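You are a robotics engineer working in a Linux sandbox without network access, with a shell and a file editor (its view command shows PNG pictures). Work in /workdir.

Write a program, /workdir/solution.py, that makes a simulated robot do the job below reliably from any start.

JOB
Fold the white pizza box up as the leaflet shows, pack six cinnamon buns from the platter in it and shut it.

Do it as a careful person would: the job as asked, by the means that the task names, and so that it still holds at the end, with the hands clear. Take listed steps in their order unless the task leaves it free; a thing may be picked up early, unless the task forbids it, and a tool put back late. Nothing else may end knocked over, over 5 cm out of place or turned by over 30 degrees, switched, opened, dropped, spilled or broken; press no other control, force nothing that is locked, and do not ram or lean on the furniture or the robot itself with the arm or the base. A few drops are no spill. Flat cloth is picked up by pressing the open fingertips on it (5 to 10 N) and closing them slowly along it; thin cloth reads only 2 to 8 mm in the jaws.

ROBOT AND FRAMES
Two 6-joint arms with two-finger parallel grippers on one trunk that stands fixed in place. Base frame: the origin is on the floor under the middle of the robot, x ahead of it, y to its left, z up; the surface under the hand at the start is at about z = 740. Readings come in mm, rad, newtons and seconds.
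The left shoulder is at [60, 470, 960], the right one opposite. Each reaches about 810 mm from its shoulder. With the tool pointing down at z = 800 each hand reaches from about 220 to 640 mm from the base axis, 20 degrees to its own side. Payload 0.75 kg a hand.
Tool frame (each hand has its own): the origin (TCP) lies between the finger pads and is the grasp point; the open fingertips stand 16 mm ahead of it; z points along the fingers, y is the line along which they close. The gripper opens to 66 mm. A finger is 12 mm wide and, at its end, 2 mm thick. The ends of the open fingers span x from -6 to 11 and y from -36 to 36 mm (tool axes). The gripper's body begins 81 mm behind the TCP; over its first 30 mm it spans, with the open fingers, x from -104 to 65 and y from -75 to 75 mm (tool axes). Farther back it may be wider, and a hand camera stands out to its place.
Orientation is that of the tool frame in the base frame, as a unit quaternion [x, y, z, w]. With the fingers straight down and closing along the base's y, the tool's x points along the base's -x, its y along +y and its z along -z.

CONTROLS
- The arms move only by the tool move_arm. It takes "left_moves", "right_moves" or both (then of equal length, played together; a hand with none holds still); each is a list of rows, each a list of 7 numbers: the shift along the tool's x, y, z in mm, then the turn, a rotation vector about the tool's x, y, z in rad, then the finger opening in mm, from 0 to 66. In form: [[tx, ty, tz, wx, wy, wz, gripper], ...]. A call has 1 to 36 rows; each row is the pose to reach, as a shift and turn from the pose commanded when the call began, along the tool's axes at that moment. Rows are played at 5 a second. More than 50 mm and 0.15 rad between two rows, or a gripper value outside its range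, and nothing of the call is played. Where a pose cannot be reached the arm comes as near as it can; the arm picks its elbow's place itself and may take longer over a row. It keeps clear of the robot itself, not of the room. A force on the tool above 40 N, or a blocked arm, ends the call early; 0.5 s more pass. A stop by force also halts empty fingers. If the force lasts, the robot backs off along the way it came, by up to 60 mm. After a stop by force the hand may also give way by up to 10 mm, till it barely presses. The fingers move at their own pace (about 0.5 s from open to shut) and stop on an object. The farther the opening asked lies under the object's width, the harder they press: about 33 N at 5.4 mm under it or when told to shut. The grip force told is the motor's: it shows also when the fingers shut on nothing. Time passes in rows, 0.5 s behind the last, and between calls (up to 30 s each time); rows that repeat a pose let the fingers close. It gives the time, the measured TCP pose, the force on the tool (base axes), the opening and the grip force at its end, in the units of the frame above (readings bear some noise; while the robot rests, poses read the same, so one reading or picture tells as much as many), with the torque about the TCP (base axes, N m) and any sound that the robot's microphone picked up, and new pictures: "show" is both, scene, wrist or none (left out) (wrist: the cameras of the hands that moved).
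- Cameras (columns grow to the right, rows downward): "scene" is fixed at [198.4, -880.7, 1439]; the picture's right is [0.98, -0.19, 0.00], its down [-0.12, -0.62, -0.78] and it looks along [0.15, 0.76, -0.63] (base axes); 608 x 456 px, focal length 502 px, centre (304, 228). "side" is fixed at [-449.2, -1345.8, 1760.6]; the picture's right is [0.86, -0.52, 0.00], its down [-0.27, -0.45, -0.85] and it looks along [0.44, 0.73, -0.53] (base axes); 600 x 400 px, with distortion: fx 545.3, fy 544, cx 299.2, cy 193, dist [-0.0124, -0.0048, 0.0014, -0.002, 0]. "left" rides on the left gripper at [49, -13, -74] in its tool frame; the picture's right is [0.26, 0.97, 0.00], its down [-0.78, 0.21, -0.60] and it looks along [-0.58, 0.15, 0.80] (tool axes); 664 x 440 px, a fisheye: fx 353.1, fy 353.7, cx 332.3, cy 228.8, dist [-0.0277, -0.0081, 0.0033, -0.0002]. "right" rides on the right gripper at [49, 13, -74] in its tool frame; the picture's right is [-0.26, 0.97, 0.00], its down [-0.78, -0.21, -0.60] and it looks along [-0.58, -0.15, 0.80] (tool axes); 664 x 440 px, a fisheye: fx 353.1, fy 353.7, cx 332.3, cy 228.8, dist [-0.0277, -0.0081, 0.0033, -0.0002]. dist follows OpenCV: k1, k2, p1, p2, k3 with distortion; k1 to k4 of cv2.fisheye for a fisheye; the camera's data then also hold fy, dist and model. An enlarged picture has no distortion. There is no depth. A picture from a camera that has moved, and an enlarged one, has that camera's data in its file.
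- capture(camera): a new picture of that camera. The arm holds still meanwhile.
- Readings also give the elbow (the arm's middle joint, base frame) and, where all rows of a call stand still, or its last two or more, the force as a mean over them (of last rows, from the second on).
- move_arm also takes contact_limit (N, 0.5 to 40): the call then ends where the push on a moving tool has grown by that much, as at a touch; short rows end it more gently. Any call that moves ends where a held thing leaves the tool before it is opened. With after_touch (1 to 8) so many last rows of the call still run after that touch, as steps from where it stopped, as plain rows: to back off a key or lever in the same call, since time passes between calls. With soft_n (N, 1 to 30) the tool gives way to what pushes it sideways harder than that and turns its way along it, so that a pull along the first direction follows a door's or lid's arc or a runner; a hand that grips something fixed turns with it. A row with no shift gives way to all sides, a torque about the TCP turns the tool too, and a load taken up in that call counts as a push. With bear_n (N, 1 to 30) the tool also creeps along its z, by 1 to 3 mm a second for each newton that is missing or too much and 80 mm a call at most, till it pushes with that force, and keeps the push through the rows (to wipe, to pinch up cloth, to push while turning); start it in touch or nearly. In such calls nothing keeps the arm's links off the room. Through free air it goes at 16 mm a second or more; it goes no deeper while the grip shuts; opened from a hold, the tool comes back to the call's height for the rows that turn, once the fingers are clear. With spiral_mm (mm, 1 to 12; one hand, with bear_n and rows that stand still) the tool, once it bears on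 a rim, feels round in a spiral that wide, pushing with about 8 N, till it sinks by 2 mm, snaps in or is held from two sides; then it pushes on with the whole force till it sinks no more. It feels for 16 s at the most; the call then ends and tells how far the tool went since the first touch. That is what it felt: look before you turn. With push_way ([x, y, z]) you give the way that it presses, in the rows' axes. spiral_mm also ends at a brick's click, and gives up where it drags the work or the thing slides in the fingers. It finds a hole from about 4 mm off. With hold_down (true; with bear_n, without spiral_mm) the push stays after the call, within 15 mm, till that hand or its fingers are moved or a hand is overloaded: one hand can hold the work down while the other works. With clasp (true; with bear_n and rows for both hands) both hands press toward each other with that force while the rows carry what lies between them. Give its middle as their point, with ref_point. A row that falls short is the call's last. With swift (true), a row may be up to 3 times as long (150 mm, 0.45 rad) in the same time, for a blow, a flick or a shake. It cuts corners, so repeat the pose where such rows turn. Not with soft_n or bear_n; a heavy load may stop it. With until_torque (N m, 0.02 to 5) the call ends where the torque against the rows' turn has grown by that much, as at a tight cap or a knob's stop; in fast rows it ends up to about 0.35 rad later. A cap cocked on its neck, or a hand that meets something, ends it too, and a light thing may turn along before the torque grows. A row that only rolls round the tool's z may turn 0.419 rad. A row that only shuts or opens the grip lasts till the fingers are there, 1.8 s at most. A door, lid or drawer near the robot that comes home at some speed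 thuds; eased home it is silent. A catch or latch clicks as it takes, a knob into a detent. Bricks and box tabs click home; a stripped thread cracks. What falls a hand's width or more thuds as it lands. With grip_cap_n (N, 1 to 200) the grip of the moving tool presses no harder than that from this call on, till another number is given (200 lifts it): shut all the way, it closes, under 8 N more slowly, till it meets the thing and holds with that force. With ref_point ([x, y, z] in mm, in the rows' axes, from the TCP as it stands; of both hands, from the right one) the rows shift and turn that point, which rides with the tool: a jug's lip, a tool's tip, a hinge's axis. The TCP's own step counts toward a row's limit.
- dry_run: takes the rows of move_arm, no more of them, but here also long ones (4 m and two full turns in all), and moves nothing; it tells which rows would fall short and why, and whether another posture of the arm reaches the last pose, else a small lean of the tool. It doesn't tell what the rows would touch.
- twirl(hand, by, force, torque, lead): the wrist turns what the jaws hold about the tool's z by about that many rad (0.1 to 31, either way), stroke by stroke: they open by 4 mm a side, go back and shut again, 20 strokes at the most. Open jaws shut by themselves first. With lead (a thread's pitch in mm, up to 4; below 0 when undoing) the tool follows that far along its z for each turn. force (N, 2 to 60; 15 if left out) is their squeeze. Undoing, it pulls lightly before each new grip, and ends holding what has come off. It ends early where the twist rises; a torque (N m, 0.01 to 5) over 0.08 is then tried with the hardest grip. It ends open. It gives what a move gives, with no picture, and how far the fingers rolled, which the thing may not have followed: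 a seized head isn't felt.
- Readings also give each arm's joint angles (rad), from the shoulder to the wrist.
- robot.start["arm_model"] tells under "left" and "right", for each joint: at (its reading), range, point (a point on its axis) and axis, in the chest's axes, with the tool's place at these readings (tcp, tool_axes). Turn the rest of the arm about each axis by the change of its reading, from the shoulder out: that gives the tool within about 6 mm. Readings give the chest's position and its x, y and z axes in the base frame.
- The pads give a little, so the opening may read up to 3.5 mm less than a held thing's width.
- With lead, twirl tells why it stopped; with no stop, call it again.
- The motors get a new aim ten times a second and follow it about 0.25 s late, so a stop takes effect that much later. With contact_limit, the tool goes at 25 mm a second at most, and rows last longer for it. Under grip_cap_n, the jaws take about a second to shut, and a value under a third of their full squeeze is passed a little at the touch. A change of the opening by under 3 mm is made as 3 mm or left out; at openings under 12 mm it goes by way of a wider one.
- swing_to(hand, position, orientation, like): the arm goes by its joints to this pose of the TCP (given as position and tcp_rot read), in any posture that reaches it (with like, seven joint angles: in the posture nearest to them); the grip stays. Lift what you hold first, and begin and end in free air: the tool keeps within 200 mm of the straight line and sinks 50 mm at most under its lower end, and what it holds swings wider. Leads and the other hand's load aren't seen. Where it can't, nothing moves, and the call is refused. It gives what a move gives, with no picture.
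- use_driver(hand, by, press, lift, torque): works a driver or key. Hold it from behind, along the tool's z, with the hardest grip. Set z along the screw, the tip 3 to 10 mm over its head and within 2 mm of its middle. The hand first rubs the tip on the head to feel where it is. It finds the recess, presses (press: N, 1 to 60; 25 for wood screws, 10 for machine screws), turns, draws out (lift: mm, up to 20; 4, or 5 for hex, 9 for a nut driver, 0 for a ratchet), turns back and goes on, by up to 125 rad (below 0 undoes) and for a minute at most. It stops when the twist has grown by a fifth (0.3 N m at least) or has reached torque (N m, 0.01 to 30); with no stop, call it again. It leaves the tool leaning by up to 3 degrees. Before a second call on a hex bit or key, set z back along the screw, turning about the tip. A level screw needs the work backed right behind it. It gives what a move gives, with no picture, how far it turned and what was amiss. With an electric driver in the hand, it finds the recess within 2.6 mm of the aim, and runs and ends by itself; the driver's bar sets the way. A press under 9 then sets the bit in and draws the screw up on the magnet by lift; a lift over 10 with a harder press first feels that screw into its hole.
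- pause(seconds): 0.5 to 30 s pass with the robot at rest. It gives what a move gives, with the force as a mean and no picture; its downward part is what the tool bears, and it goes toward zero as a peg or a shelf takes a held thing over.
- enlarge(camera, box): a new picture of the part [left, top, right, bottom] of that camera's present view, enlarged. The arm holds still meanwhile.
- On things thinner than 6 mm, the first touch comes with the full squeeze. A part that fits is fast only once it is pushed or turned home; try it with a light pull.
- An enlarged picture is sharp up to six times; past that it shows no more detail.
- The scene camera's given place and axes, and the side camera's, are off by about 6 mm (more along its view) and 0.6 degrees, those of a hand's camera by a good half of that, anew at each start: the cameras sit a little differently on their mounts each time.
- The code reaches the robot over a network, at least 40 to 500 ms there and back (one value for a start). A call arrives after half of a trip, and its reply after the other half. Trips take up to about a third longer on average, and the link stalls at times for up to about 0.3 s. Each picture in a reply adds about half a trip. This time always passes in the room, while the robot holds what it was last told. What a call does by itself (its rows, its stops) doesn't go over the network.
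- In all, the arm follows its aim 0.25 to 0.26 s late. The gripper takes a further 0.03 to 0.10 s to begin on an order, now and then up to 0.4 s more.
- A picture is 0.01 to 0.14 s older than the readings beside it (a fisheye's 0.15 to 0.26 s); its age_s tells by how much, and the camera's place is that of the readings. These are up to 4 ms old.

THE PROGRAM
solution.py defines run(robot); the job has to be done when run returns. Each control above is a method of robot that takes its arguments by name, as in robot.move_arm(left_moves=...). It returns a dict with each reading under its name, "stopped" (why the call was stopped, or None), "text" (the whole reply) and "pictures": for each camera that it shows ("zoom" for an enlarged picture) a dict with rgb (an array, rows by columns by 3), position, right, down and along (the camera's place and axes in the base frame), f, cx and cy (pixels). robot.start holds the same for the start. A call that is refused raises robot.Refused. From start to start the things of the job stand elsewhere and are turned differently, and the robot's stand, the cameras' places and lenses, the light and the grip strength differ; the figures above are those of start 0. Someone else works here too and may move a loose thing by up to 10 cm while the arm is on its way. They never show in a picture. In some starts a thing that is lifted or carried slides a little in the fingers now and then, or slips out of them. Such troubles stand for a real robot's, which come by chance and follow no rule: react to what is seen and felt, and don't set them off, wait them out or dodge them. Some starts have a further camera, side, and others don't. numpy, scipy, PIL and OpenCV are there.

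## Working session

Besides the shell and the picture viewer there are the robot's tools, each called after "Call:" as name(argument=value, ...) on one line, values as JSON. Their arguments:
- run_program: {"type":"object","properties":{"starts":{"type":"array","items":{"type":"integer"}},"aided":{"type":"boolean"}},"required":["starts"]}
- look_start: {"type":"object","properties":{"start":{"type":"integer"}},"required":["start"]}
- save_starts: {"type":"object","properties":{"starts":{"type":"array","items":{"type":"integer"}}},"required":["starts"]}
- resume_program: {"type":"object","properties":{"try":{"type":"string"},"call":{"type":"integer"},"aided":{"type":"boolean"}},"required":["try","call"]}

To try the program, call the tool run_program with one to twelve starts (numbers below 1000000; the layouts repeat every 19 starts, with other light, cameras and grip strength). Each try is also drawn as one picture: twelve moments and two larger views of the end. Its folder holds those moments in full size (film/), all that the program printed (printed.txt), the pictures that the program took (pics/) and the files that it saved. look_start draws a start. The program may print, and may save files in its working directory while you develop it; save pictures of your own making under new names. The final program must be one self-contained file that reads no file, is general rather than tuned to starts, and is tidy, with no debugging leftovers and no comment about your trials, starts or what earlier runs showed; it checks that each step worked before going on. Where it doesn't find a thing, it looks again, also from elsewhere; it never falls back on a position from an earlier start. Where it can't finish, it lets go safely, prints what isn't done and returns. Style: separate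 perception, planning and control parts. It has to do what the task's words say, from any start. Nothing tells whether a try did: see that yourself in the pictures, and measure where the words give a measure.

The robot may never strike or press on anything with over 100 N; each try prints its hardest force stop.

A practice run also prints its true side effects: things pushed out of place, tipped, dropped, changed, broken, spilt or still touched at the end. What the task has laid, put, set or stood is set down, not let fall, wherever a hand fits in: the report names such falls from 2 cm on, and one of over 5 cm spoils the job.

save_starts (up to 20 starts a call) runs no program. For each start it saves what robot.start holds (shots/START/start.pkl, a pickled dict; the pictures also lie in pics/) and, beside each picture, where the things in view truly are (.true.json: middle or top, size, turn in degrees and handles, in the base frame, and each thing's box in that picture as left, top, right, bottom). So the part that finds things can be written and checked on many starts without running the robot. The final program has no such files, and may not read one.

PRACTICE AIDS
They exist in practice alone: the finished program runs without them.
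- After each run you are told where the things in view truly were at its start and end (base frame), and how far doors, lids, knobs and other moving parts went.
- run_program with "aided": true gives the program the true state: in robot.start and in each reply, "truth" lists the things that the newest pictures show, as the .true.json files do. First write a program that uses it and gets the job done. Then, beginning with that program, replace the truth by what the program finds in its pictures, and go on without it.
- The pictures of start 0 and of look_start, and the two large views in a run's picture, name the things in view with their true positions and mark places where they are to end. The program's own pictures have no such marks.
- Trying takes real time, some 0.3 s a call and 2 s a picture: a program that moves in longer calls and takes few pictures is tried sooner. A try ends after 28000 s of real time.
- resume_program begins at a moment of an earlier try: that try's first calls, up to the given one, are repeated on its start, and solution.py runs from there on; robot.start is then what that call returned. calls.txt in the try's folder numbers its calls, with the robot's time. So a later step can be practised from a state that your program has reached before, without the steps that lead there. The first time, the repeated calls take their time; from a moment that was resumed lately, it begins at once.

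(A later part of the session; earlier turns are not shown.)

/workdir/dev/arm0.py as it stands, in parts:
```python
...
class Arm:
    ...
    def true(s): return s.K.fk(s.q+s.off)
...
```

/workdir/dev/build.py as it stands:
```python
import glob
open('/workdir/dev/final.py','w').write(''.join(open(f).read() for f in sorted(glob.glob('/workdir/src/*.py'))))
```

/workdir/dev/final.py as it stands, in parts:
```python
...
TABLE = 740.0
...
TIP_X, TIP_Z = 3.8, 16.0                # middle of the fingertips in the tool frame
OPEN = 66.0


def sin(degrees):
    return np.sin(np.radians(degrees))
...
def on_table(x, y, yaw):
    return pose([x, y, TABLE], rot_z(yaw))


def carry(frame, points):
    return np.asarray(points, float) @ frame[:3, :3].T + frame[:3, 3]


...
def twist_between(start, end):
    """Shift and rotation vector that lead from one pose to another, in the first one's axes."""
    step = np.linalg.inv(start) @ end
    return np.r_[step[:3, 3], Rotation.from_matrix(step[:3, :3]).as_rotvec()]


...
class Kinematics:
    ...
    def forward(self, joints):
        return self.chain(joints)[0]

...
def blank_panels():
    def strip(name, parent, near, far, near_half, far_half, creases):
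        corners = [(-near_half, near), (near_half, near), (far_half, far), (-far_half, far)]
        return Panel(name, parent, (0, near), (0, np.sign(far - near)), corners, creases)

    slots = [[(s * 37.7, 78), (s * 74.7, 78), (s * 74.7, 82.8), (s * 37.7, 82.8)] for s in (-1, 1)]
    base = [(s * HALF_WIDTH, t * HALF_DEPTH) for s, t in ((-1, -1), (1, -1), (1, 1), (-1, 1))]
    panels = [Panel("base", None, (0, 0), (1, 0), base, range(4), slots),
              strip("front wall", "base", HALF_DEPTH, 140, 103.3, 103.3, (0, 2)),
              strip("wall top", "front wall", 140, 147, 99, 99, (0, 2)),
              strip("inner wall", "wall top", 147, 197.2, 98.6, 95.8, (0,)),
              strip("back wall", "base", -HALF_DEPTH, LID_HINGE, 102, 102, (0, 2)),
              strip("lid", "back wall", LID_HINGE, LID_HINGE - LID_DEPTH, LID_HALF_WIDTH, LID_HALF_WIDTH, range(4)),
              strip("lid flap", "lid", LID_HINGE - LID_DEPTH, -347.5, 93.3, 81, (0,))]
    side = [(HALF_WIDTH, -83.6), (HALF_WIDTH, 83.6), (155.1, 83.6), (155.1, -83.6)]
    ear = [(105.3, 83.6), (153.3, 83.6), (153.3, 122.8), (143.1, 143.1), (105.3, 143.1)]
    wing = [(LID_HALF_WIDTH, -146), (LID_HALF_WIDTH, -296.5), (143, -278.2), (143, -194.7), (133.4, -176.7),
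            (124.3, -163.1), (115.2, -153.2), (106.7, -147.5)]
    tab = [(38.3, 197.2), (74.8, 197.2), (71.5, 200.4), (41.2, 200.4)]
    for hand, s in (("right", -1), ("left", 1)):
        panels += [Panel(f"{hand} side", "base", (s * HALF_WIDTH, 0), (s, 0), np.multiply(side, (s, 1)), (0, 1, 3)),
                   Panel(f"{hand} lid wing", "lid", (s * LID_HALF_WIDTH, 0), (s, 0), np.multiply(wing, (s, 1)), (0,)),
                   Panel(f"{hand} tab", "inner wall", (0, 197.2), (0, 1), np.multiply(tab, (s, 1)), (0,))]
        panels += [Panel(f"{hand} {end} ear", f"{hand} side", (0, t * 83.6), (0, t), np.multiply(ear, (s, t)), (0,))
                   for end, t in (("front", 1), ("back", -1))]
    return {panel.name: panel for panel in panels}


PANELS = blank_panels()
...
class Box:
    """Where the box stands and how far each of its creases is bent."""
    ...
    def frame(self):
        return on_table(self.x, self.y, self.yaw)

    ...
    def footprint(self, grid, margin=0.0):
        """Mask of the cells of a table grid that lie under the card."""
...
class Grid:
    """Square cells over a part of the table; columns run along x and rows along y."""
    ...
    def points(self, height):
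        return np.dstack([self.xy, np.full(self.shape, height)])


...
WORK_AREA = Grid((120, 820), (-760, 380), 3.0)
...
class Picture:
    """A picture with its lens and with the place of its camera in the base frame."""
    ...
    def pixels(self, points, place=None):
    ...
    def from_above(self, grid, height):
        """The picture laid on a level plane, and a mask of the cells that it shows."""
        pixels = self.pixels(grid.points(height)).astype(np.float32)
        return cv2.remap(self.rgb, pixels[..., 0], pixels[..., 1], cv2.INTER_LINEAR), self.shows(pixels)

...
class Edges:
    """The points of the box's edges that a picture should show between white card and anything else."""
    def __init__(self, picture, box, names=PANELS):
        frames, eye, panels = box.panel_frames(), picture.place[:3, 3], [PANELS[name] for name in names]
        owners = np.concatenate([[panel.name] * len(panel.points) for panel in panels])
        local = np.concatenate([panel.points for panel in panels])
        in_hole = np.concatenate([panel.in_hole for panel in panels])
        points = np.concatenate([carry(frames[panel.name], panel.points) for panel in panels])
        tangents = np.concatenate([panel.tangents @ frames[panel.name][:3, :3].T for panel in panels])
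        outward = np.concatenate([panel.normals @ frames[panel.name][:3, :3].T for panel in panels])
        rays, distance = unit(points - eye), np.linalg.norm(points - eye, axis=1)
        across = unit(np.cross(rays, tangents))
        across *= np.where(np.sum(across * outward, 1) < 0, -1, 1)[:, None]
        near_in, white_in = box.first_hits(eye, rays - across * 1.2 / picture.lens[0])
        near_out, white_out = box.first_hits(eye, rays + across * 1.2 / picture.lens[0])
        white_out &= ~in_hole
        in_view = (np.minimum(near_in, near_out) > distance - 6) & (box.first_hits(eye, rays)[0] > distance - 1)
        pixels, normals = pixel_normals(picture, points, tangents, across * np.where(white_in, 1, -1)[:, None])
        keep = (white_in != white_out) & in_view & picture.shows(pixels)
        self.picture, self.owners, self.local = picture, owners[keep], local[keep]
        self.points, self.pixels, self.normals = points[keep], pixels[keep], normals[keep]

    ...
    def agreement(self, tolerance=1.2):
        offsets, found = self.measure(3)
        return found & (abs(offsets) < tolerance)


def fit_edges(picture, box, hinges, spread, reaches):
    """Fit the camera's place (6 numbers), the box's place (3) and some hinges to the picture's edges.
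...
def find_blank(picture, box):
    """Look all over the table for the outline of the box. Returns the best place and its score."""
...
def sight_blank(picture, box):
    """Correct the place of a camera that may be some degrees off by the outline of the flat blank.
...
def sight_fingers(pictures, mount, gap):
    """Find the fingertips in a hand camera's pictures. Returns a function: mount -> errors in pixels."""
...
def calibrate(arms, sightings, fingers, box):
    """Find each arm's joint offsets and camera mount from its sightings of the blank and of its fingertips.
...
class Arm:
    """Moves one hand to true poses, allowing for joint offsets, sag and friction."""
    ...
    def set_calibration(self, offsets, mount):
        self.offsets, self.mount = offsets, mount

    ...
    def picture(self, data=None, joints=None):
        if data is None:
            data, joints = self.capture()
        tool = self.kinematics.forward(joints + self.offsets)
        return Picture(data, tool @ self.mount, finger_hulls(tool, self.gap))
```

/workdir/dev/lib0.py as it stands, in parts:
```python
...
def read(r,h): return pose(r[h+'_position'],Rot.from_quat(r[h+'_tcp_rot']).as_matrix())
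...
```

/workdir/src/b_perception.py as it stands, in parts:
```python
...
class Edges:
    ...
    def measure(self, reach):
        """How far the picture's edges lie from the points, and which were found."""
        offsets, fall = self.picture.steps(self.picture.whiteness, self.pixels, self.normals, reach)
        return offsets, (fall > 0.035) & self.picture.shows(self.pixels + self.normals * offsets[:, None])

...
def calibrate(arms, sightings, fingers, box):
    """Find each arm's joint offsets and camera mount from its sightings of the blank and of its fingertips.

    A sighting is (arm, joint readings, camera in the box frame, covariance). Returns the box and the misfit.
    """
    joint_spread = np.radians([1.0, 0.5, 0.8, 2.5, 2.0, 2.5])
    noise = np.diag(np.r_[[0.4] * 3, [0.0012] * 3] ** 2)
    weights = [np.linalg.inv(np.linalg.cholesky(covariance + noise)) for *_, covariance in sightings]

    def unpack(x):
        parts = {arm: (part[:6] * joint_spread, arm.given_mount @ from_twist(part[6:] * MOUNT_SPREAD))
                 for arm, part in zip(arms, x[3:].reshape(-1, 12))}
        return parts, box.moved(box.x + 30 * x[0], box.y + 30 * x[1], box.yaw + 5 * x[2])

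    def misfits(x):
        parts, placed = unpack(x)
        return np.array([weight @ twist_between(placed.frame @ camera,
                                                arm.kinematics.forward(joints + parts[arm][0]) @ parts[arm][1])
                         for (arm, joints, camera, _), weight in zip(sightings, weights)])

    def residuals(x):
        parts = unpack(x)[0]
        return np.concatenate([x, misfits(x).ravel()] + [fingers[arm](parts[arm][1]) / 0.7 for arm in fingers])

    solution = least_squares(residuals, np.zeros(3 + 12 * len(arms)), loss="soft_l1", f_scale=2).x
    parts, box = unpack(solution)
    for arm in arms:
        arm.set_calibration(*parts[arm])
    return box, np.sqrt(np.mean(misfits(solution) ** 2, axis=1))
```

```bash
cd /workdir && cat runs/031_start7/log.txt | cut -c1-120; cat > dev/t_cal.py <<'E'
import sys,pickle,time,glob; sys.path.insert(0,'/workdir/dev')
from final import *
np.set_printoptions(suppress=True,precision=2,linewidth=170)
class Rb: pass
for f in sorted(glob.glob('/workdir/runs/031*/rec.pkl')):
    sys.modules['h']=sys.modules['final']
    rec,start,truth,tb=pickle.load(open(f,'rb')); rb=Rb(); rb.start=start
    arms={s:Arm(rb,s) for s in ('left','right')}
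    box,sc=find_blank(Picture(start['pictures']['scene']),Box(0,0,0)); S=[]; t=time.time()
    for side,data,q,gap in rec:
        if side=='plat': continue
        A=arms[side]; p=A.picture(data,q); p0=p.place; cov=sight_blank(p,box); ag=Edges(p,box).agreement()
        print(side,ag.sum(),'%.2f'%ag.mean(),None if cov is None else np.sqrt(np.diag(cov))*[1,1,1,57,57,57],twist_between(p0,p.place)*[1,1,1,57,57,57])
        if cov is not None: S.append((A,q,np.linalg.inv(box.frame)@p.place,cov))
    fing={A:sight_fingers([r[1] for r in rec if r[0]==s],A.given_mount,65.9) for s,A in arms.items()}
    b,mis=calibrate(list(arms.values()),S,fing,box)
    print(f,'%.1fs'%(time.time()-t),np.array([b.x-tb.x,b.y-tb.y,b.yaw-tb.yaw]),mis)
    for s,A in arms.items(): print(s,np.degrees(A.offsets),twist_between(A.given_mount,A.mount)*[1,1,1,57,57,57],'fing rms %.2f'%np.sqrt(np.mean(fing[A](A.mount)**2)))
E
python3 dev/t_cal.py
```

```text
== cal
[438.0 -187.0 6.0]  0.68277687 [452.0 -199.0 5.0] 
[ 396.4 -200.3 1026.5] True [0.7 0.2 1.4 0.  1.5 0.7]
 r t6 e2,-1,-1 F-10,-8,-4 h270.1,269.9 g 65.9 0.1 [452 -199 741 5 t0]
[ 450.  -258.9  996.5] True [ 0.5  0.3  1.4  0.   1.5 -1.1]
 r t9 e-0,-1,-2 F-11,-6,-3 h238.7,238.9 g 65.9 0.0 [452 -199 741 5 t0]
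[ 450.  -384.9  989.9] True [ 0.   0.1  1.7  0.4  1.3 -1.6]
 r t11 e1,-1,-1 F12,1,2 h233.0,232.7 g 65.9 0.0 [452 -199 741 5 t0]
[ 450.  -296.8  967.8] True [ 0.2  0.4  1.4  0.4  1.6 -0.6]
 r t13 e0,-0,-2 F-12,-4,-2 h197.5,225.2 g 65.9 0.1 [452 -199 741 5 t0]
[ 430.6  -68.8 1014.4] False [ 0.9  1.   0.2 -0.2  2.3  1.4]
 r t18 e-1,2,-13 F12,15,1 h238.2,215.0 g 65.9 0.0 [452 -199 741 5 t0]
[ 359.4 -200.3  941.5] True [ 0.8  0.1  1.9 -0.2  1.   0.9]
 r t21 e-0,1,-0 F-1,-0,-5 h184.8,184.9 g 65.9 0.1 [452 -199 741 5 t0]
[ 450.  -246.1  896.5] True [ 0.5  0.4  1.6  0.   1.2 -1. ]
 r t24 e-1,-0,-0 F-11,-5,-1 h140.2,140.1 g 65.9 0.0 [452 -199 741 5 t0]
[ 411.6   80.5 1044.9] True [-0.8  0.7  0.5  0.   1.9  0.7]
 l t31 e0,-2,-5 F4,-5,4 h284.5,284.2 g 65.9 0.0 [452 -199 741 5 t0]
[ 445.1   78.1 1016.1] True [-0.7  0.5  1.  -0.3  1.4  0.9]
 l t32 e-0,1,-2 F15,-13,3 h257.7,257.6 g 65.9 0.1 [452 -199 741 5 t0]
[ 324.8   20.8 1010.1] True [-1.1  0.4  1.2  0.   1.3 -0.2]
 l t35 e-2,0,-2 F7,-10,1 h251.7,251.9 g 65.9 0.1 [452 -199 741 5 t0]
[ 393.    62.7 1003.2] True [-0.8  0.8  0.5 -0.2  1.9  1.2]
 l t38 e-0,2,-2 F-15,15,-6 h250.4,238.9 g 65.9 0.0 [452 -199 741 5 t0]
[ 394.8   71.6 1000.9] True [-0.7  0.3  1.5 -0.5  1.  -0.5]
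 l t42 e-1,0,-3 F9,-9,0 h263.7,226.4 g 65.9 0.1 [452 -199 741 5 t0]
[387.6  30.9 955. ] True [-0.8  0.5  1.3 -0.4  1.1 -0.2]
 l t43 e0,-1,-3 F-10,9,-1 h211.3,183.7 g 65.9 0.2 [452 -199 741 5 t0]
CKPT cal call 35 t48 real 37 [452 -199 741 5 t0]
right 238 1.00 [0.9  1.13 0.36 0.15 0.11 0.06] [  2.55 -15.11 -10.85   1.15   1.25   2.99]
right 184 1.00 [1.65 0.99 0.48 0.14 0.21 0.12] [16.13  4.48  5.86 -2.38 -0.15  2.13]
right 226 0.99 [1.22 0.93 0.52 0.12 0.13 0.15] [11.77  4.07  6.01 -2.28 -1.85  1.21]
right 208 1.00 [0.97 0.87 0.41 0.14 0.13 0.08] [11.45 -7.65  3.72 -2.05  0.77  2.35]
right 278 0.99 [1.09 0.7  0.29 0.09 0.13 0.1 ] [-10.88  -9.53  -7.76   2.7    1.19   1.08]
right 231 0.99 [0.72 0.64 0.29 0.11 0.1  0.05] [  2.54  -9.95 -12.93   1.66   0.34   3.54]
right 166 0.99 [0.95 0.7  0.33 0.11 0.16 0.09] [16.11  4.09  6.2  -2.28 -0.64  2.57]
left 366 0.99 [1.17 0.76 0.51 0.08 0.13 0.08] [-15.68  -6.53  -8.89   1.6    1.33   1.19]
left 382 1.00 [0.91 0.59 0.37 0.06 0.09 0.1 ] [-16.08  -7.85 -11.77   1.78   0.53   1.73]
left 280 0.96 [1.07 0.99 0.41 0.13 0.12 0.11] [ -7.6  -11.34 -15.33  -0.21   1.25   2.35]
left 312 0.99 [1.08 0.82 0.44 0.1  0.13 0.09] [-15.89  -4.47  -2.67   2.08   0.4   -0.19]
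left 246 0.95 [0.66 1.19 0.57 0.15 0.1  0.07] [ 10.31 -12.97 -13.01  -1.03   0.34   2.31]
left 336 0.97 [0.46 0.86 0.29 0.12 0.07 0.06] [  1.34 -15.17 -14.18  -0.3    0.74   2.52]
/workdir/runs/031_start0/rec.pkl 9.1s [5.55 3.54 0.75] [11.82 11.63 11.18 12.4  12.39 13.92 13.12 11.45 12.06 11.98 13.83 13.   14.13]
left [ 0.1  -0.13  0.38  2.13  0.46  0.66] [-1.99 -0.18 -3.48  0.12  0.04  0.03] fing rms 0.18
right [-0.19 -0.02 -0.65  2.13 -1.32  1.66] [-1.93  0.25  4.83  0.26  0.3   0.02] fing rms 0.19
right 232 1.00 [0.85 1.21 0.48 0.17 0.1  0.07] [ 7.68 -1.26  1.58  1.19 -2.78  0.21]
right 199 0.99 [1.32 0.84 0.4  0.12 0.17 0.11] [0.43 7.05 4.33 2.02 0.62 2.67]
right 263 0.99 [1.04 0.65 0.47 0.08 0.11 0.14] [1.12 6.28 8.94 0.23 1.05 2.88]
right 227 1.00 [0.96 0.79 0.38 0.13 0.13 0.08] [ 7.06  6.2   3.61  2.36 -0.04  1.95]
right 272 0.99 [1.06 0.71 0.4  0.09 0.11 0.1 ] [ 4.77  1.15  0.82 -0.28 -2.93 -0.34]
right 237 0.99 [0.55 0.55 0.29 0.09 0.08 0.05] [ 7.17  0.1   5.54  0.52 -3.32  0.02]
right 166 0.98 [0.82 0.59 0.27 0.1  0.14 0.08] [-0.45  5.84  4.17  2.02  0.47  2.74]
left 374 0.99 [1.11 0.73 0.53 0.08 0.12 0.08] [ 3.59 -4.49 -4.61  0.42 -1.1   4.01]
left 390 1.00 [0.89 0.55 0.34 0.06 0.09 0.09] [ 4.45 -3.44 -6.02  0.73 -1.77  4.85]
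left 366 0.99 [0.96 1.08 0.26 0.13 0.11 0.11] [ 5.24 -5.04 -5.83 -1.33 -2.07  4.54]
left 303 0.99 [1.39 0.57 0.4  0.07 0.17 0.11] [ 1.16 -3.89 -3.07  1.4  -1.36  3.9 ]
left 273 1.00 [0.69 1.19 0.53 0.15 0.1  0.07] [10.79 -1.34 -2.42 -0.8  -2.79  4.76]
left 341 0.99 [0.44 0.85 0.28 0.12 0.07 0.05] [ 9.35 -3.01 -4.49 -0.59 -2.43  4.96]
/workdir/runs/031_start13/rec.pkl 9.0s [-3.85 -3.1  -0.59] [ 8.43  9.17  9.87  9.73  9.64  9.63 10.9   9.91  9.54  9.49 10.05  9.8   9.67]
left [-1.29  0.05 -0.35  1.83 -0.28  3.79] [ 1.04 -1.18  0.19  0.19 -0.02 -0.06] fing rms 0.18
right [-0.71  0.22 -0.58  0.24  3.03  1.85] [ 0.01 -1.95  2.78  0.02  0.15 -0.18] fing rms 0.18
right 197 0.85 [0.95 1.36 0.51 0.19 0.11 0.1 ] [  2.62 -17.47 -13.61   0.05   1.61  -4.21]
right 186 0.90 [1.46 0.84 0.41 0.12 0.19 0.12] [10.98  4.33 -0.91  1.1   2.93 -3.27]
right 229 0.81 [1.1  0.77 0.49 0.1  0.12 0.14] [ 6.83  2.02  3.78  0.92  3.76 -2.69]
right 179 0.87 [0.9  1.04 0.33 0.15 0.12 0.09] [11.72 -8.73 -2.76  1.42  2.53 -3.85]
right 264 0.95 [0.96 0.69 0.25 0.08 0.11 0.1 ] [-12.02 -15.05 -16.21  -0.8    2.2   -3.39]
right 199 0.84 [0.61 0.69 0.33 0.12 0.08 0.09] [  0.12 -14.87 -14.35  -0.06   1.93  -4.12]
right 166 0.93 [0.88 0.52 0.26 0.08 0.15 0.08] [10.48  3.73 -1.02  1.1   2.99 -3.36]
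left 342 0.90 [1.14 0.78 0.64 0.09 0.13 0.08] [-17.52 -11.99 -13.06   0.28   2.87  -1.92]
left 351 0.90 [0.95 0.63 0.42 0.07 0.09 0.1 ] [-16.24 -11.   -15.51   0.55   2.76  -0.92]
left 220 0.61 None [-19.17   4.35  -8.64   2.29   3.44   0.79]
left 288 0.91 [1.52 0.64 0.59 0.08 0.19 0.13] [-18.79  -7.03  -1.63   0.53   2.67  -2.02]
left 245 0.89 [0.72 1.24 0.63 0.16 0.11 0.07] [ 16.99 -14.19 -15.74  -1.99   1.36  -1.55]
left 282 0.86 [0.49 1.02 0.37 0.15 0.08 0.06] [  6.61 -18.47 -17.76  -1.57   1.91  -1.18]
/workdir/runs/031_start7/rec.pkl 9.1s [-2.47 -2.25 -0.58] [12.22 13.54 14.08 13.73 17.41 13.59 15.66 16.34 18.35 17.44 18.04 17.79]
left [-0.64 -0.24  0.4   1.49 -0.77 -1.79] [ 3.46 -0.73 -1.98  0.02 -0.13 -0.17] fing rms 0.16
right [-0.1  -0.27  0.07 -0.42  1.16 -2.85] [-0.7  -4.69 -3.56  0.07  0.08 -0.03] fing rms 0.18
```

```bash
cd /workdir && cat >> dev/t_cal.py <<'E'
    for A,q,cam,cov in S: print(twist_between(b.frame@cam,A.kinematics.forward(q+A.offsets)@A.mount)*[1,1,1,57,57,57], (A.kinematics.forward(q+A.offsets)@A.mount)[:3,3]-(b.frame@cam)[:3,3])
E
sed -i 's/^        print(side,ag.sum/        if 0: print(side,ag.sum/' dev/t_cal.py; python3 dev/t_cal.py | head -16
```

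```text
/workdir/runs/031_start0/rec.pkl 8.8s [5.55 3.54 0.75] [11.82 11.63 11.18 12.4  12.39 13.92 13.12 11.45 12.06 11.98 13.83 13.   14.13]
left [ 0.1  -0.13  0.38  2.13  0.46  0.66] [-1.99 -0.18 -3.48  0.12  0.04  0.03] fing rms 0.18
right [-0.19 -0.02 -0.65  2.13 -1.32  1.66] [-1.93  0.25  4.83  0.26  0.3   0.02] fing rms 0.19
[-0.48  2.99  0.57  0.45  0.02  0.03] [ 2.51 -1.3   1.24]
[ 0.91 -0.97 -0.22 -0.13 -0.14 -0.02] [-1.14 -0.59 -0.41]
[ 0.6  -0.32  0.37 -0.05 -0.   -0.16] [-0.57  0.33 -0.4 ]
[ 0.7  -0.31 -0.49 -0.01 -0.08 -0.04] [-0.7   0.23  0.54]
[-0.74 -1.34  0.44 -0.24  0.04  0.14] [-1.23 -0.23 -0.97]
[ 0.54  0.99  0.14  0.17 -0.02  0.01] [0.86 0.22 0.71]
[ 0.61 -0.3   0.06 -0.11 -0.12 -0.08] [-0.64 -0.   -0.22]
[ 0.53 -1.25 -0.67 -0.1   0.04 -0.03] [ 0.18  1.49 -0.15]
[ 0.31 -0.31  0.7  -0.04 -0.03  0.02] [ 0.35 -0.32 -0.68]
[ 2.36  0.08  1.08 -0.03 -0.18 -0.13] [ 2.11  1.36 -0.67]
[-2.97  0.35 -0.16 -0.    0.34  0.15] [-2.77  0.57  0.97]
[ 0.27 -0.4   0.31  0.21 -0.07  0.01] [-0.2  -0.07 -0.53]
[ 0.74 -0.5   0.62  0.09 -0.2  -0.1 ] [ 0.11  0.33 -1.03]
```

```bash
cd /workdir && python3 - <<'E'
import re
s=open('src/b_perception.py').read()
s=s.replace("""    parts, box = unpack(solution)
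    for arm in arms:
        arm.set_calibration(*parts[arm])
    return box, np.sqrt""","""    parts, placed = unpack(solution)
    for arm in arms:
        arm.set_calibration(*parts[arm])
    return placed, np.sqrt""")
open('src/b_perception.py','w').write(s)
E
python3 dev/build.py; sed -i 's/^    for A,q,cam,cov in S: print/    if 0:\n      for A,q,cam,cov in S: print/' dev/t_cal.py
cat >> dev/t_cal.py <<'E'
    pickle.dump(([(A.side,q,cam,cov) for A,q,cam,cov in S],tb,{s:(A.offsets,A.mount,A.given_mount) for s,A in arms.items()}),open(f.replace('rec','S'),'wb'))
    p=arms['right'].picture(*rec[0][1:3]); sight_blank(p,b); E=Edges(p,b); o,fd=E.measure(3); print('edge bias',np.median(o[fd]),np.std(o[fd]))
    for n in sorted(set(E.owners)): print('  %s %.2f'%(n,np.median(o[fd&(E.owners==n)])),end='')
    print()
E
python3 dev/t_cal.py
```

```text
/workdir/runs/031_start0/rec.pkl 8.4s [5.55 3.54 0.75] [1.2  0.6  0.64 0.48 1.01 0.65 0.52 1.19 0.57 1.12 1.23 1.26 1.16]
left [ 0.1  -0.13  0.38  2.13  0.46  0.66] [-1.99 -0.18 -3.48  0.12  0.04  0.03] fing rms 0.18
right [-0.19 -0.02 -0.65  2.13 -1.32  1.66] [-1.93  0.25  4.83  0.26  0.3   0.02] fing rms 0.19
edge bias -0.06457129177827 0.37430135260858466
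  back wall -0.08  base 0.10  inner wall 0.22  left back ear 0.03  left lid wing -0.61  left side -0.09  left tab 0.59  lid 0.66  lid flap 0.35  right back ear -0.36  right lid wing -0.26  right side -0.15  right tab -0.02
/workdir/runs/031_start13/rec.pkl 8.3s [-3.85 -3.1  -0.59] [1.47 1.12 0.94 1.   0.97 1.26 0.8  0.92 0.8  1.54 0.56 0.83 0.65]
left [-1.29  0.05 -0.35  1.83 -0.28  3.79] [ 1.04 -1.18  0.19  0.19 -0.02 -0.06] fing rms 0.18
right [-0.71  0.22 -0.58  0.24  3.03  1.85] [ 0.01 -1.95  2.78  0.02  0.15 -0.18] fing rms 0.18
edge bias -0.06917948001780876 0.3821197458411602
  back wall -0.53  base 0.19  inner wall 0.33  left back ear -0.05  left lid wing -0.53  left side -0.16  left tab 0.40  lid 0.40  lid flap 0.27  right back ear -0.07  right lid wing -0.22  right tab 0.02
/workdir/runs/031_start7/rec.pkl 8.4s [-2.47 -2.25 -0.58] [1.22 0.95 1.17 2.2  1.47 1.99 0.69 1.43 1.41 1.2  1.23 0.63]
left [-0.64 -0.24  0.4   1.49 -0.77 -1.79] [ 3.46 -0.73 -1.98  0.02 -0.13 -0.17] fing rms 0.16
right [-0.1  -0.27  0.07 -0.42  1.16 -2.85] [-0.7  -4.69 -3.56  0.07  0.08 -0.03] fing rms 0.18
edge bias -0.005671693260519964 0.40430551505755374
  back wall -0.06  base 0.17  inner wall 0.17  left back ear 0.14  left lid wing -0.70  left side nan  left tab 0.17  lid 0.44  lid flap 0.20  right back ear -0.31  right lid wing -0.32  right tab 0.07
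numpy/_core/fromnumeric.py:3860: RuntimeWarning: Mean of empty slice.
  return _methods._mean(a, axis=axis, dtype=dtype,
numpy/_core/_methods.py:144: RuntimeWarning: invalid value encountered in scalar divide
  ret = ret.dtype.type(ret / rcount)
```

```bash
cd /workdir && cat > dev/t_edge.py <<'E'
import sys,pickle,time,glob,collections; sys.path.insert(0,'/workdir/dev')
from final import *
sys.modules['h']=sys.modules['final']
acc=collections.defaultdict(list)
for f in sorted(glob.glob('/workdir/runs/031*/rec.pkl'))[:2]:
    rec,start,truth,tb=pickle.load(open(f,'rb')); S=pickle.load(open(f.replace('rec','S'),'rb'))[0]
    for (side,data,q,gap),(_,_,cam,_) in zip(rec,S):
        box=Box(0,0,0); p=Picture(data,box.frame@cam); fit_edges(p,box,[],[15]*3+[.05]*3+[1e-3]*3,(2,2))
        E=Edges(p,box); o,fd=E.measure(2)
        for i in np.where(fd)[0]:
            P=PANELS[E.owners[i]]; k=np.argmin(np.linalg.norm(P.points-E.local[i],axis=1)); n=P.normals[k]
            s=(p.pixels(E.points[i]+n)-E.pixels[i])@E.normals[i]
            if abs(s)<0.5: continue
            name=E.owners[i]; sg=-1 if E.local[i][0]<0 else 1
            key=(name.replace('left ','').replace('right ',''),round(float(n[0]*sg),1)+0,round(float(n[1]),1)+0,bool(P.in_hole[k]),float(E.local[i][2]))
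            acc[key].append((o[i]/s,abs(E.local[i][0]),E.local[i][1],s))
for k in sorted(acc):
    a=np.array(acc[k])
    if len(a)>8: print(k,len(a),'off %.2f sd %.2f  at %.0f,%.0f'%(np.median(a[:,0]),np.std(a[:,0]),*a[:,1:3].mean(0)))
E
python3 dev/t_edge.py
```

```text
('back ear', -1.0, 0.0, False, 0.0) 239 off -0.86 sd 0.74  at 105,-112
('back ear', -1.0, 0.0, False, 2.8) 357 off -0.13 sd 0.37  at 105,-113
('back ear', 0.0, -1.0, False, 0.0) 24 off -0.52 sd 0.43  at 124,-143
('back ear', 0.0, -1.0, False, 2.8) 119 off -0.03 sd 0.38  at 124,-143
('back ear', 0.9, -0.4, False, 2.8) 65 off 0.07 sd 0.29  at 148,-133
('back ear', 1.0, 0.0, False, 2.8) 190 off -0.18 sd 0.39  at 153,-103
('back wall', 1.0, 0.0, False, 0.0) 27 off -0.03 sd 0.08  at 102,-114
('back wall', 1.0, 0.0, False, 2.8) 355 off -0.60 sd 0.52  at 102,-113
('base', 0.0, -1.0, True, 2.8) 290 off 0.16 sd 0.27  at 56,83
('base', 0.0, 1.0, True, 2.8) 291 off -0.11 sd 0.33  at 56,78
('front ear', -1.0, 0.0, False, 0.0) 85 off 0.03 sd 0.78  at 105,114
('front ear', -1.0, 0.0, False, 2.8) 305 off -0.34 sd 0.28  at 105,114
('front ear', 0.0, 1.0, False, 0.0) 85 off -0.63 sd 0.53  at 124,143
('front ear', 0.0, 1.0, False, 2.8) 170 off 0.21 sd 0.24  at 124,143
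('front ear', 0.9, 0.4, False, 2.8) 78 off 0.03 sd 0.27  at 148,133
('front ear', 1.0, 0.0, False, 2.8) 159 off -0.20 sd 0.17  at 153,103
('front wall', 1.0, 0.0, False, 0.0) 16 off -0.55 sd 0.18  at 103,113
('front wall', 1.0, 0.0, False, 2.8) 286 off -0.78 sd 0.56  at 103,114
('inner wall', 0.0, 1.0, False, 0.0) 219 off -0.12 sd 0.21  at 38,197
('inner wall', 0.0, 1.0, False, 2.8) 371 off 0.45 sd 0.27  at 38,197
('inner wall', 1.0, 0.1, False, 0.0) 32 off 0.12 sd 0.13  at 97,172
('inner wall', 1.0, 0.1, False, 2.8) 310 off 0.22 sd 0.19  at 97,172
('lid', 1.0, 0.0, False, 2.8) 16 off 0.61 sd 0.68  at 98,-269
('lid flap', 1.0, -0.3, False, 2.8) 30 off -0.01 sd 0.17  at 87,-325
('lid wing', 0.2, 1.0, False, 0.0) 10 off -0.56 sd 0.82  at 102,-147
('lid wing', 0.2, 1.0, False, 2.8) 20 off -0.08 sd 0.50  at 102,-147
('lid wing', 0.4, -0.9, False, 2.8) 48 off -0.18 sd 0.32  at 120,-287
('lid wing', 0.6, 0.8, False, 0.0) 11 off -2.01 sd 0.82  at 111,-150
('lid wing', 0.6, 0.8, False, 2.8) 23 off -0.24 sd 0.41  at 111,-150
('lid wing', 0.7, 0.7, False, 0.0) 30 off -1.37 sd 0.53  at 120,-158
('lid wing', 0.7, 0.7, False, 2.8) 62 off -0.30 sd 0.37  at 120,-158
('lid wing', 0.8, 0.6, False, 0.0) 41 off -1.06 sd 0.60  at 129,-170
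('lid wing', 0.8, 0.6, False, 2.8) 69 off -0.23 sd 0.37  at 129,-170
('lid wing', 0.9, 0.5, False, 0.0) 69 off -0.96 sd 0.48  at 138,-186
('lid wing', 0.9, 0.5, False, 2.8) 109 off -0.44 sd 0.33  at 138,-186
('lid wing', 1.0, 0.0, False, 0.0) 13 off -0.21 sd 0.07  at 143,-236
('lid wing', 1.0, 0.0, False, 2.8) 214 off -0.33 sd 0.23  at 143,-231
('side', 1.0, 0.0, False, 0.0) 27 off -0.11 sd 0.12  at 155,0
('side', 1.0, 0.0, False, 2.8) 932 off -0.10 sd 0.28  at 155,-2
('tab', 0.0, 1.0, False, 0.0) 115 off -0.24 sd 0.25  at 56,200
('tab', 0.0, 1.0, False, 2.8) 197 off 0.31 sd 0.28  at 56,200
('wall top', 1.0, 0.0, False, 2.8) 38 off -0.10 sd 0.19  at 99,144
```

```bash
cd /workdir && python3 - <<'E'
s=open('src/a_geometry.py').read()
s=s.replace('140, 103.3, 103.3','140, 102.8, 102.8').replace('147, 197.2, 98.6, 95.8','147, 197.5, 98.8, 96.0').replace('LID_HINGE, 102, 102','LID_HINGE, 101.6, 101.6')
s=s.replace('(143, -278.2), (143, -194.7), (133.4, -176.7),\n            (124.3, -163.1), (115.2, -153.2), (106.7, -147.5)]','(142.7, -278.2), (142.7, -194.8), (133.1, -176.8),\n            (124.1, -163.3), (115.0, -153.4), (106.7, -147.6)]')
s=s.replace('[(38.3, 197.2), (74.8, 197.2), (71.5, 200.4), (41.2, 200.4)]','[(38.3, 197.5), (74.8, 197.5), (71.5, 200.6), (41.2, 200.6)]').replace('(0, 197.2), (0, 1)','(0, 197.5), (0, 1)')
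s=s.replace('(153.3, 83.6), (153.3, 122.8), (143.1, 143.1), (105.3, 143.1)','(153.1, 83.6), (153.1, 123.0), (143.1, 143.2), (105.4, 143.2)').replace('[(105.3, 83.6)','[(105.4, 83.6)').replace('155.1','155.0')
open('src/a_geometry.py','w').write(s)
s=open('src/b_perception.py').read()
s=s.replace('across * 1.2 / picture.lens[0]','across * 0.4 / picture.lens[0]')
open('src/b_perception.py','w').write(s)
E
python3 dev/build.py; sed -i '/edge bias/,$d' dev/t_cal.py; python3 dev/t_cal.py
python3 - <<'E'
import pickle,sys,glob
sys.path.insert(0,'/workdir/dev')
import final; sys.modules['h']=final
from PIL import Image
M=Image.new('RGB',(1328,1320))
for i,f in enumerate(sorted(glob.glob('/workdir/runs/031*/rec.pkl'))):
    rec=pickle.load(open(f,'rb'))[0]
    for j in (0,1): M.paste(Image.fromarray(rec[-2+j][1]['rgb']),(j*664,i*440))
M.save('/tmp/m.png')
E
```

```text
/workdir/runs/031_start0/rec.pkl 8.6s [5.21 3.52 0.69] [0.81 0.5  0.73 0.48 1.01 0.18 0.38 1.05 0.46 1.01 1.04 1.23 0.96]
left [ 0.06 -0.11  0.35  2.15  0.48  0.68] [-1.98 -0.22 -3.48  0.1   0.03  0.02] fing rms 0.18
right [-0.23 -0.07 -0.55  2.19 -1.36  1.67] [-1.94  0.24  4.83  0.25  0.31  0.02] fing rms 0.19
/workdir/runs/031_start13/rec.pkl 8.3s [-4.   -2.83 -0.59] [1.01 0.87 0.64 0.81 0.75 0.67 0.64 0.93 0.75 1.3  0.84 0.66 0.55]
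left [-1.3   0.03 -0.31  1.83 -0.29  3.78] [ 1.06 -1.2   0.19  0.18 -0.03 -0.06] fing rms 0.18
right [-0.72  0.2  -0.53  0.28  3.    1.83] [-0.01 -1.99  2.77 -0.    0.16 -0.18] fing rms 0.19
/workdir/runs/031_start7/rec.pkl 8.5s [-2.26 -2.17 -0.57] [0.91 0.82 0.99 2.04 1.41 1.67 0.64 1.45 1.45 1.15 1.04 0.54]
left [-0.65 -0.2   0.36  1.5  -0.77 -1.82] [ 3.46 -0.74 -1.98  0.01 -0.13 -0.17] fing rms 0.16
right [-0.16 -0.24  0.06 -0.38  1.14 -2.94] [-0.71 -4.76 -3.59  0.02  0.09 -0.03] fing rms 0.18
```

View /tmp/m.png

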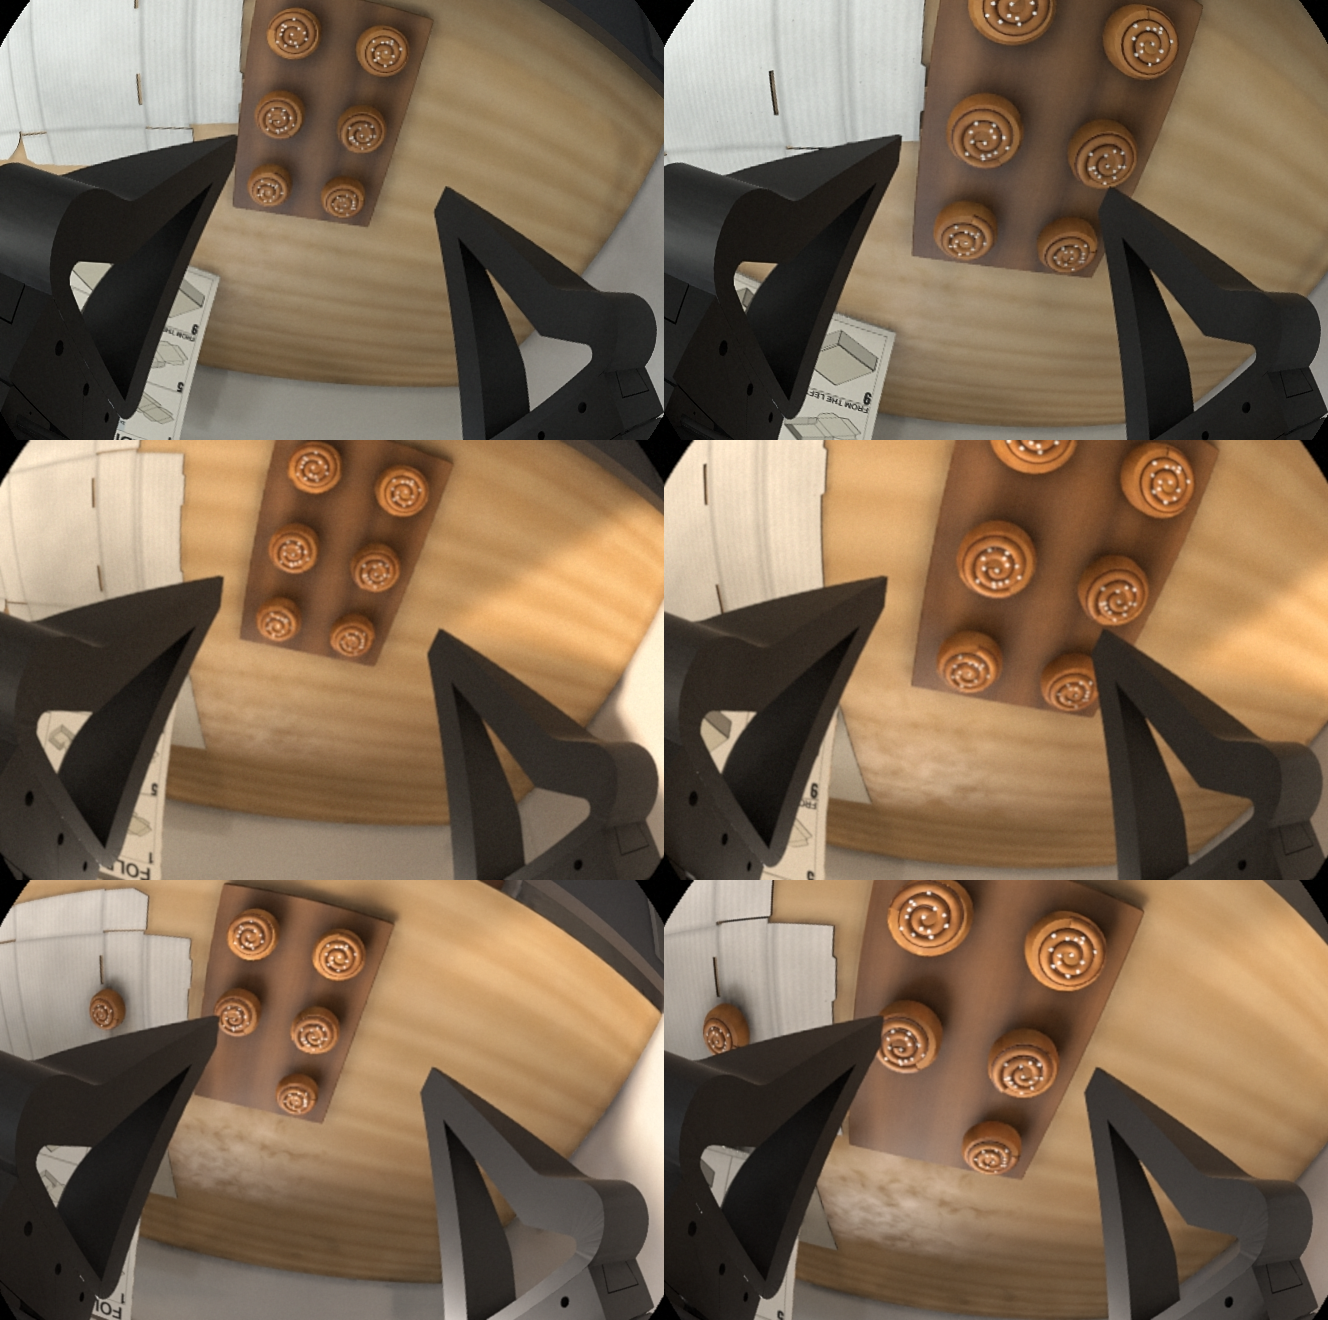

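```bash
cd /workdir
cat >> src/b_perception.py <<'E'


def standing_things(pictures, box):
    """Mask of the table's cells beside the flat blank where no picture shows bare wood."""
    card, near = box.footprint(WORK_AREA), box.footprint(WORK_AREA, 6)
    around = box.footprint(WORK_AREA, 40) & ~near
    seen, wood = np.zeros((2, *WORK_AREA.shape), bool)
    for picture in pictures:
        rgb, shown = picture.from_above(WORK_AREA, TABLE)
        if (shown & card).any() and (shown & around).any():
            blueness = (rgb[..., 2] + 2) / (rgb[..., 0] + 2)
            limit = (np.median(blueness[shown & card]) + np.percentile(blueness[shown & around], 30)) / 2
            seen |= shown
            wood |= shown & (blueness < limit)
    return cv2.morphologyEx(np.uint8(seen & ~wood & ~near), cv2.MORPH_OPEN, np.ones((5, 5))) > 0


def platter_mask(grid, place, margin=0.0):
    local = carry(np.linalg.inv(place), grid.points(TABLE))
    return np.all(abs(local[..., :2]) < PLATTER / 2 + margin, -1)


def find_platter(picture):
    """The frame of the platter, a brown rectangle that is darker than the table all round; None if not seen."""
    rgb, shown = picture.from_above(WORK_AREA, PLATTER_TOP)
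    level = np.log(rgb[..., 1] + 5)
    brown = (rgb[..., 0] > 1.2 * rgb[..., 1]) & shown
    patch, best, best_score = Grid((-180, 181), (-180, 181), WORK_AREA.step), None, 0.3
    for yaw in range(-90, 90, 2):
        place = on_table(0, 0, yaw)
        local = carry(np.linalg.inv(place), patch.points(TABLE))
        score = 0
        for axis, sign in itertools.product((0, 1), (-1, 1)):
            shift = sign * 5 * place[:2, axis] / WORK_AREA.step
            outer, inner = (cv2.warpAffine(np.float32(np.dstack([level, brown, shown])),
                                           np.c_[np.eye(2), -k * shift], level.shape[::-1]) for k in (1, -1))
            step = np.clip((outer[..., 0] - inner[..., 0]) / 0.25, 0, 1) * inner[..., 1] * outer[..., 2]
            edge = np.float32((abs(sign * local[..., axis] - PLATTER[axis] / 2) < 2)
                              & (abs(local[..., 1 - axis]) < PLATTER[1 - axis] / 2))
            score = score + cv2.filter2D(step, -1, edge / edge.sum() / 4, borderType=cv2.BORDER_CONSTANT)
        score = gaussian_filter(score, 1.0)
        if score.max() > best_score:
            best_score, best = score.max(), on_table(*WORK_AREA.xy.reshape(-1, 2)[score.argmax()], yaw)
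    return best


def find_buns(picture, floor, centre, reach):
    """The middles (x, y) of the buns that lie at about this height near a point, the clearest first.

    A bun shows as an orange patch whose edges, those of its spiral too, run round one point.
    """
    grid = Grid((centre[0] - reach, centre[0] + reach), (centre[1] - reach, centre[1] + reach), 1.0)
    offsets = Grid((-30, 31), (-30, 31), 1.0).xy @ [1, 1j]
    radius, around = abs(offsets), (offsets / np.maximum(abs(offsets), 1)) ** 2

    def roundness(height, inner, outer):
        rgb, shown = picture.from_above(grid, floor + height)
        slope_y, slope_x = np.gradient(np.log(rgb + 8), axis=(0, 1))
        slope = slope_x + 1j * slope_y
        edges = np.sum(slope ** 2, -1) / (np.sum(abs(slope) ** 2, -1) + 0.04 ** 2) * shown
        ring = (radius > inner) & (radius < outer)
        orange = np.float32(shown & (rgb[..., 0] > 1.25 * rgb[..., 1]) & (rgb[..., 1] > 1.1 * rgb[..., 2]))
        return (sum(cv2.filter2D(part(edges), -1, part(around) * ring / ring.sum()) for part in (np.real, np.imag)),
                cv2.blur(orange, (30, 30)))

    spiral, orange = roundness(BUN_HEIGHT - 2, 5, 20)
    outline = roundness(BUN_HEIGHT / 2, BUN_RADIUS - 3, BUN_RADIUS + 2)[0]
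    score, found = gaussian_filter(spiral + outline, 1.5) * (orange > 0.5), []
    while score.max() > 0.25:
        found.append((*grid.xy.reshape(-1, 2)[score.argmax()], score.max()))
        score[np.linalg.norm(grid.xy - found[-1][:2], axis=-1) < 1.6 * BUN_RADIUS] = 0
    return np.reshape(found, (-1, 3))
E
python3 - <<'E'
s=open('/workdir/src/a_geometry.py').read()
s=s.replace("OPEN = 66.0\n","OPEN = 66.0\nPLATTER, PLATTER_TOP = np.array([260.0, 170.0]), TABLE + 10\nBUN_RADIUS, BUN_HEIGHT = 25.0, 24.0\n",1)
open('/workdir/src/a_geometry.py','w').write(s)
E
python3 dev/build.py; cat > dev/t_obs.py <<'E'
import sys,pickle,json,time; sys.path.insert(0,'/workdir/dev')
from final import *
from PIL import Image
np.set_printoptions(suppress=True,precision=2,linewidth=170)
tiles=[];out={}
for s in range(19):
    d=pickle.load(open(f'shots/{s}/start.pkl','rb')); T=json.load(open(f'shots/{s}/pics/000_scene.true.json'))['things']; t=time.time()
    b=[t for t in T if t['name']=='white pizza box'][0]; box=Box(*b['centre'][:2],b['yaw']%360-180)
    P={c:Picture(d['pictures'][c]) for c in ('scene','right','left')}; ok={c:sight_blank(P[c],box) is not None for c in P}
    m=standing_things([P[c] for c in P if ok[c]],box)
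    pl=[t for t in T if t['name']=='platter'][0]; o=[]
    for c in ('scene','left'):
        if not ok[c]: P[c]=Picture(d['pictures'][c])
        f=find_platter(P[c]); o.append(None if f is None else np.round([*(f[:2,3]-pl['centre'][:2]),(np.degrees(np.arctan2(f[1,0],f[0,0]))-pl['yaw'])%180-90]))
    buns=np.array([t['centre'] for t in T if t['name']=='cinnamon bun']); F=find_buns(P['left'],750,pl['centre'],280)
    print(s,''.join(c[0] for c in ok if ok[c]),*o,' '.join('%.0f(%.2f)'%(np.linalg.norm(buns[:,:2]-x[:2],axis=1).min(),x[2]) for x in F),'%.0fs'%(time.time()-t))
    rgb=P['scene'].from_above(WORK_AREA,TABLE)[0].astype(np.uint8); rgb[m]=rgb[m]//2+np.uint8([127,0,0]); tiles.append(rgb[::-1]); out[s]=(m,box,on_table(*pl['centre'][:2],pl['yaw']+90))
pickle.dump(out,open('/workdir/dev/obs.pkl','wb'))
tiles+=[tiles[0]*0]*2
Image.fromarray(np.vstack([np.hstack(tiles[i:i+7]) for i in (0,7,14)])).save('/tmp/m.png')
E
python3 dev/t_obs.py
```

```text
0 srl [-2. -9.  0.] [-2.  0.  0.] 1(1.25) 1(1.13) 0(1.08) 1(1.01) 1(0.98) 4(0.58) 46(0.40) 57(0.26) 7s
1 sr [ -1. -11.  -1.] [ 8. -8. -3.] 6(1.24) 4(1.16) 13(1.06) 20(0.93) 9(0.48) 48(0.33) 56(0.28) 6s
2 srl [ -2. -14.   1.] [-5. -2. -1.] 4(1.12) 2(1.09) 2(1.00) 2(0.93) 4(0.88) 6(0.85) 35(0.43) 49(0.40) 53(0.34) 42(0.33) 37(0.33) 52(0.31) 186(0.30) 55(0.28) 65(0.26) 37(0.26) 41(0.25) 7s
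3 sr [-4. -9.  0.] [-19.  -9.   0.] 11(1.24) 16(1.20) 13(1.18) 19(1.09) 16(1.03) 74(0.43) 39(0.30) 65(0.26) 6s
4 sr [ -7. -12.   0.] [17.  3.  2.] 11(1.14) 10(1.13) 15(0.99) 16(0.94) 21(0.93) 21(0.85) 25(0.35) 104(0.34) 45(0.32) 32(0.29) 6s
5 srl [-1.  3.  0.] [-1.  3.  0.] 2(1.10) 3(1.02) 224(0.38) 8(0.36) 142(0.29) 43(0.28) 140(0.26) 6s
6 srl [ 0.  5. -1.] [-3.  2. -1.] 1(1.17) 1(1.10) 3(1.06) 4(0.52) 139(0.35) 44(0.31) 54(0.31) 10(0.31) 100(0.30) 49(0.29) 90(0.26) 44(0.25) 6s
7 srl [ -3. -14.   0.] [-6. -2. -2.] 1(1.12) 0(1.07) 2(1.04) 2(0.94) 4(0.93) 8(0.82) 37(0.45) 38(0.43) 40(0.42) 52(0.37) 38(0.36) 100(0.34) 48(0.31) 43(0.29) 7s
8 sr [1. 4. 0.] [-14. -17.   4.] 21(1.13) 25(1.11) 17(0.72) 18(0.58) 43(0.42) 45(0.35) 42(0.35) 26(0.33) 41(0.31) 60(0.30) 31(0.28) 7s
9 srl [ 0.  4. -2.] [0. 1. 0.] 0(1.24) 1(1.13) 2(0.79) 6s
10 srl [ 0. -8.  0.] [3. 1. 0.] 2(1.22) 1(1.15) 4(1.07) 2(1.05) 6(0.96) 5(0.89) 139(0.39) 73(0.36) 46(0.29) 6s
11 srl [-7.  4.  1.] [-1.  4.  1.] 3(1.20) 2(1.12) 1(1.10) 1(0.79) 41(0.28) 6s
12 srl [ 1. -9.  0.] [-2.  0.  0.] 1(1.03) 1(0.95) 3(0.87) 2(0.85) 5(0.70) 5(0.68) 191(0.36) 44(0.34) 192(0.34) 52(0.29) 49(0.29) 52(0.29) 6s
13 srl [-4. -9.  0.] [-1.  0.  0.] 1(1.14) 1(1.12) 1(1.07) 5(0.58) 62(0.31) 93(0.28) 141(0.28) 49(0.26) 98(0.26) 6s
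14 srl [ 4. -7.  0.] [1. 2. 0.] 2(1.14) 3(1.01) 2(1.01) 1(0.71) 49(0.36) 71(0.34) 44(0.32) 49(0.28) 6s
15 srl [ -4. -11.  -1.] [-4.  1.  1.] 1(1.03) 1(0.96) 1(0.89) 2(0.88) 3(0.70) 5(0.70) 45(0.37) 52(0.31) 196(0.31) 50(0.30) 48(0.29) 36(0.27) 6s
16 sr [-5. -9.  0.] [-20. -12.  -2.] 11(1.10) 19(1.03) 16(1.00) 16(0.94) 24(0.79) 21(0.76) 121(0.34) 35(0.29) 153(0.27) 69(0.27) 45(0.27) 50(0.26) 6s
17 srl [  0. -11.  -2.] [0. 1. 2.] 1(1.20) 1(1.17) 2(1.11) 4(1.02) 6(0.91) 2(0.85) 46(0.36) 35(0.29) 45(0.26) 51(0.25) 6s
18 srl [ -4. -13.   0.] [-7.  2.  0.] 2(1.05) 1(1.05) 1(1.01) 1(0.86) 3(0.81) 3(0.67) 39(0.41) 39(0.28) 42(0.26) 6s
```

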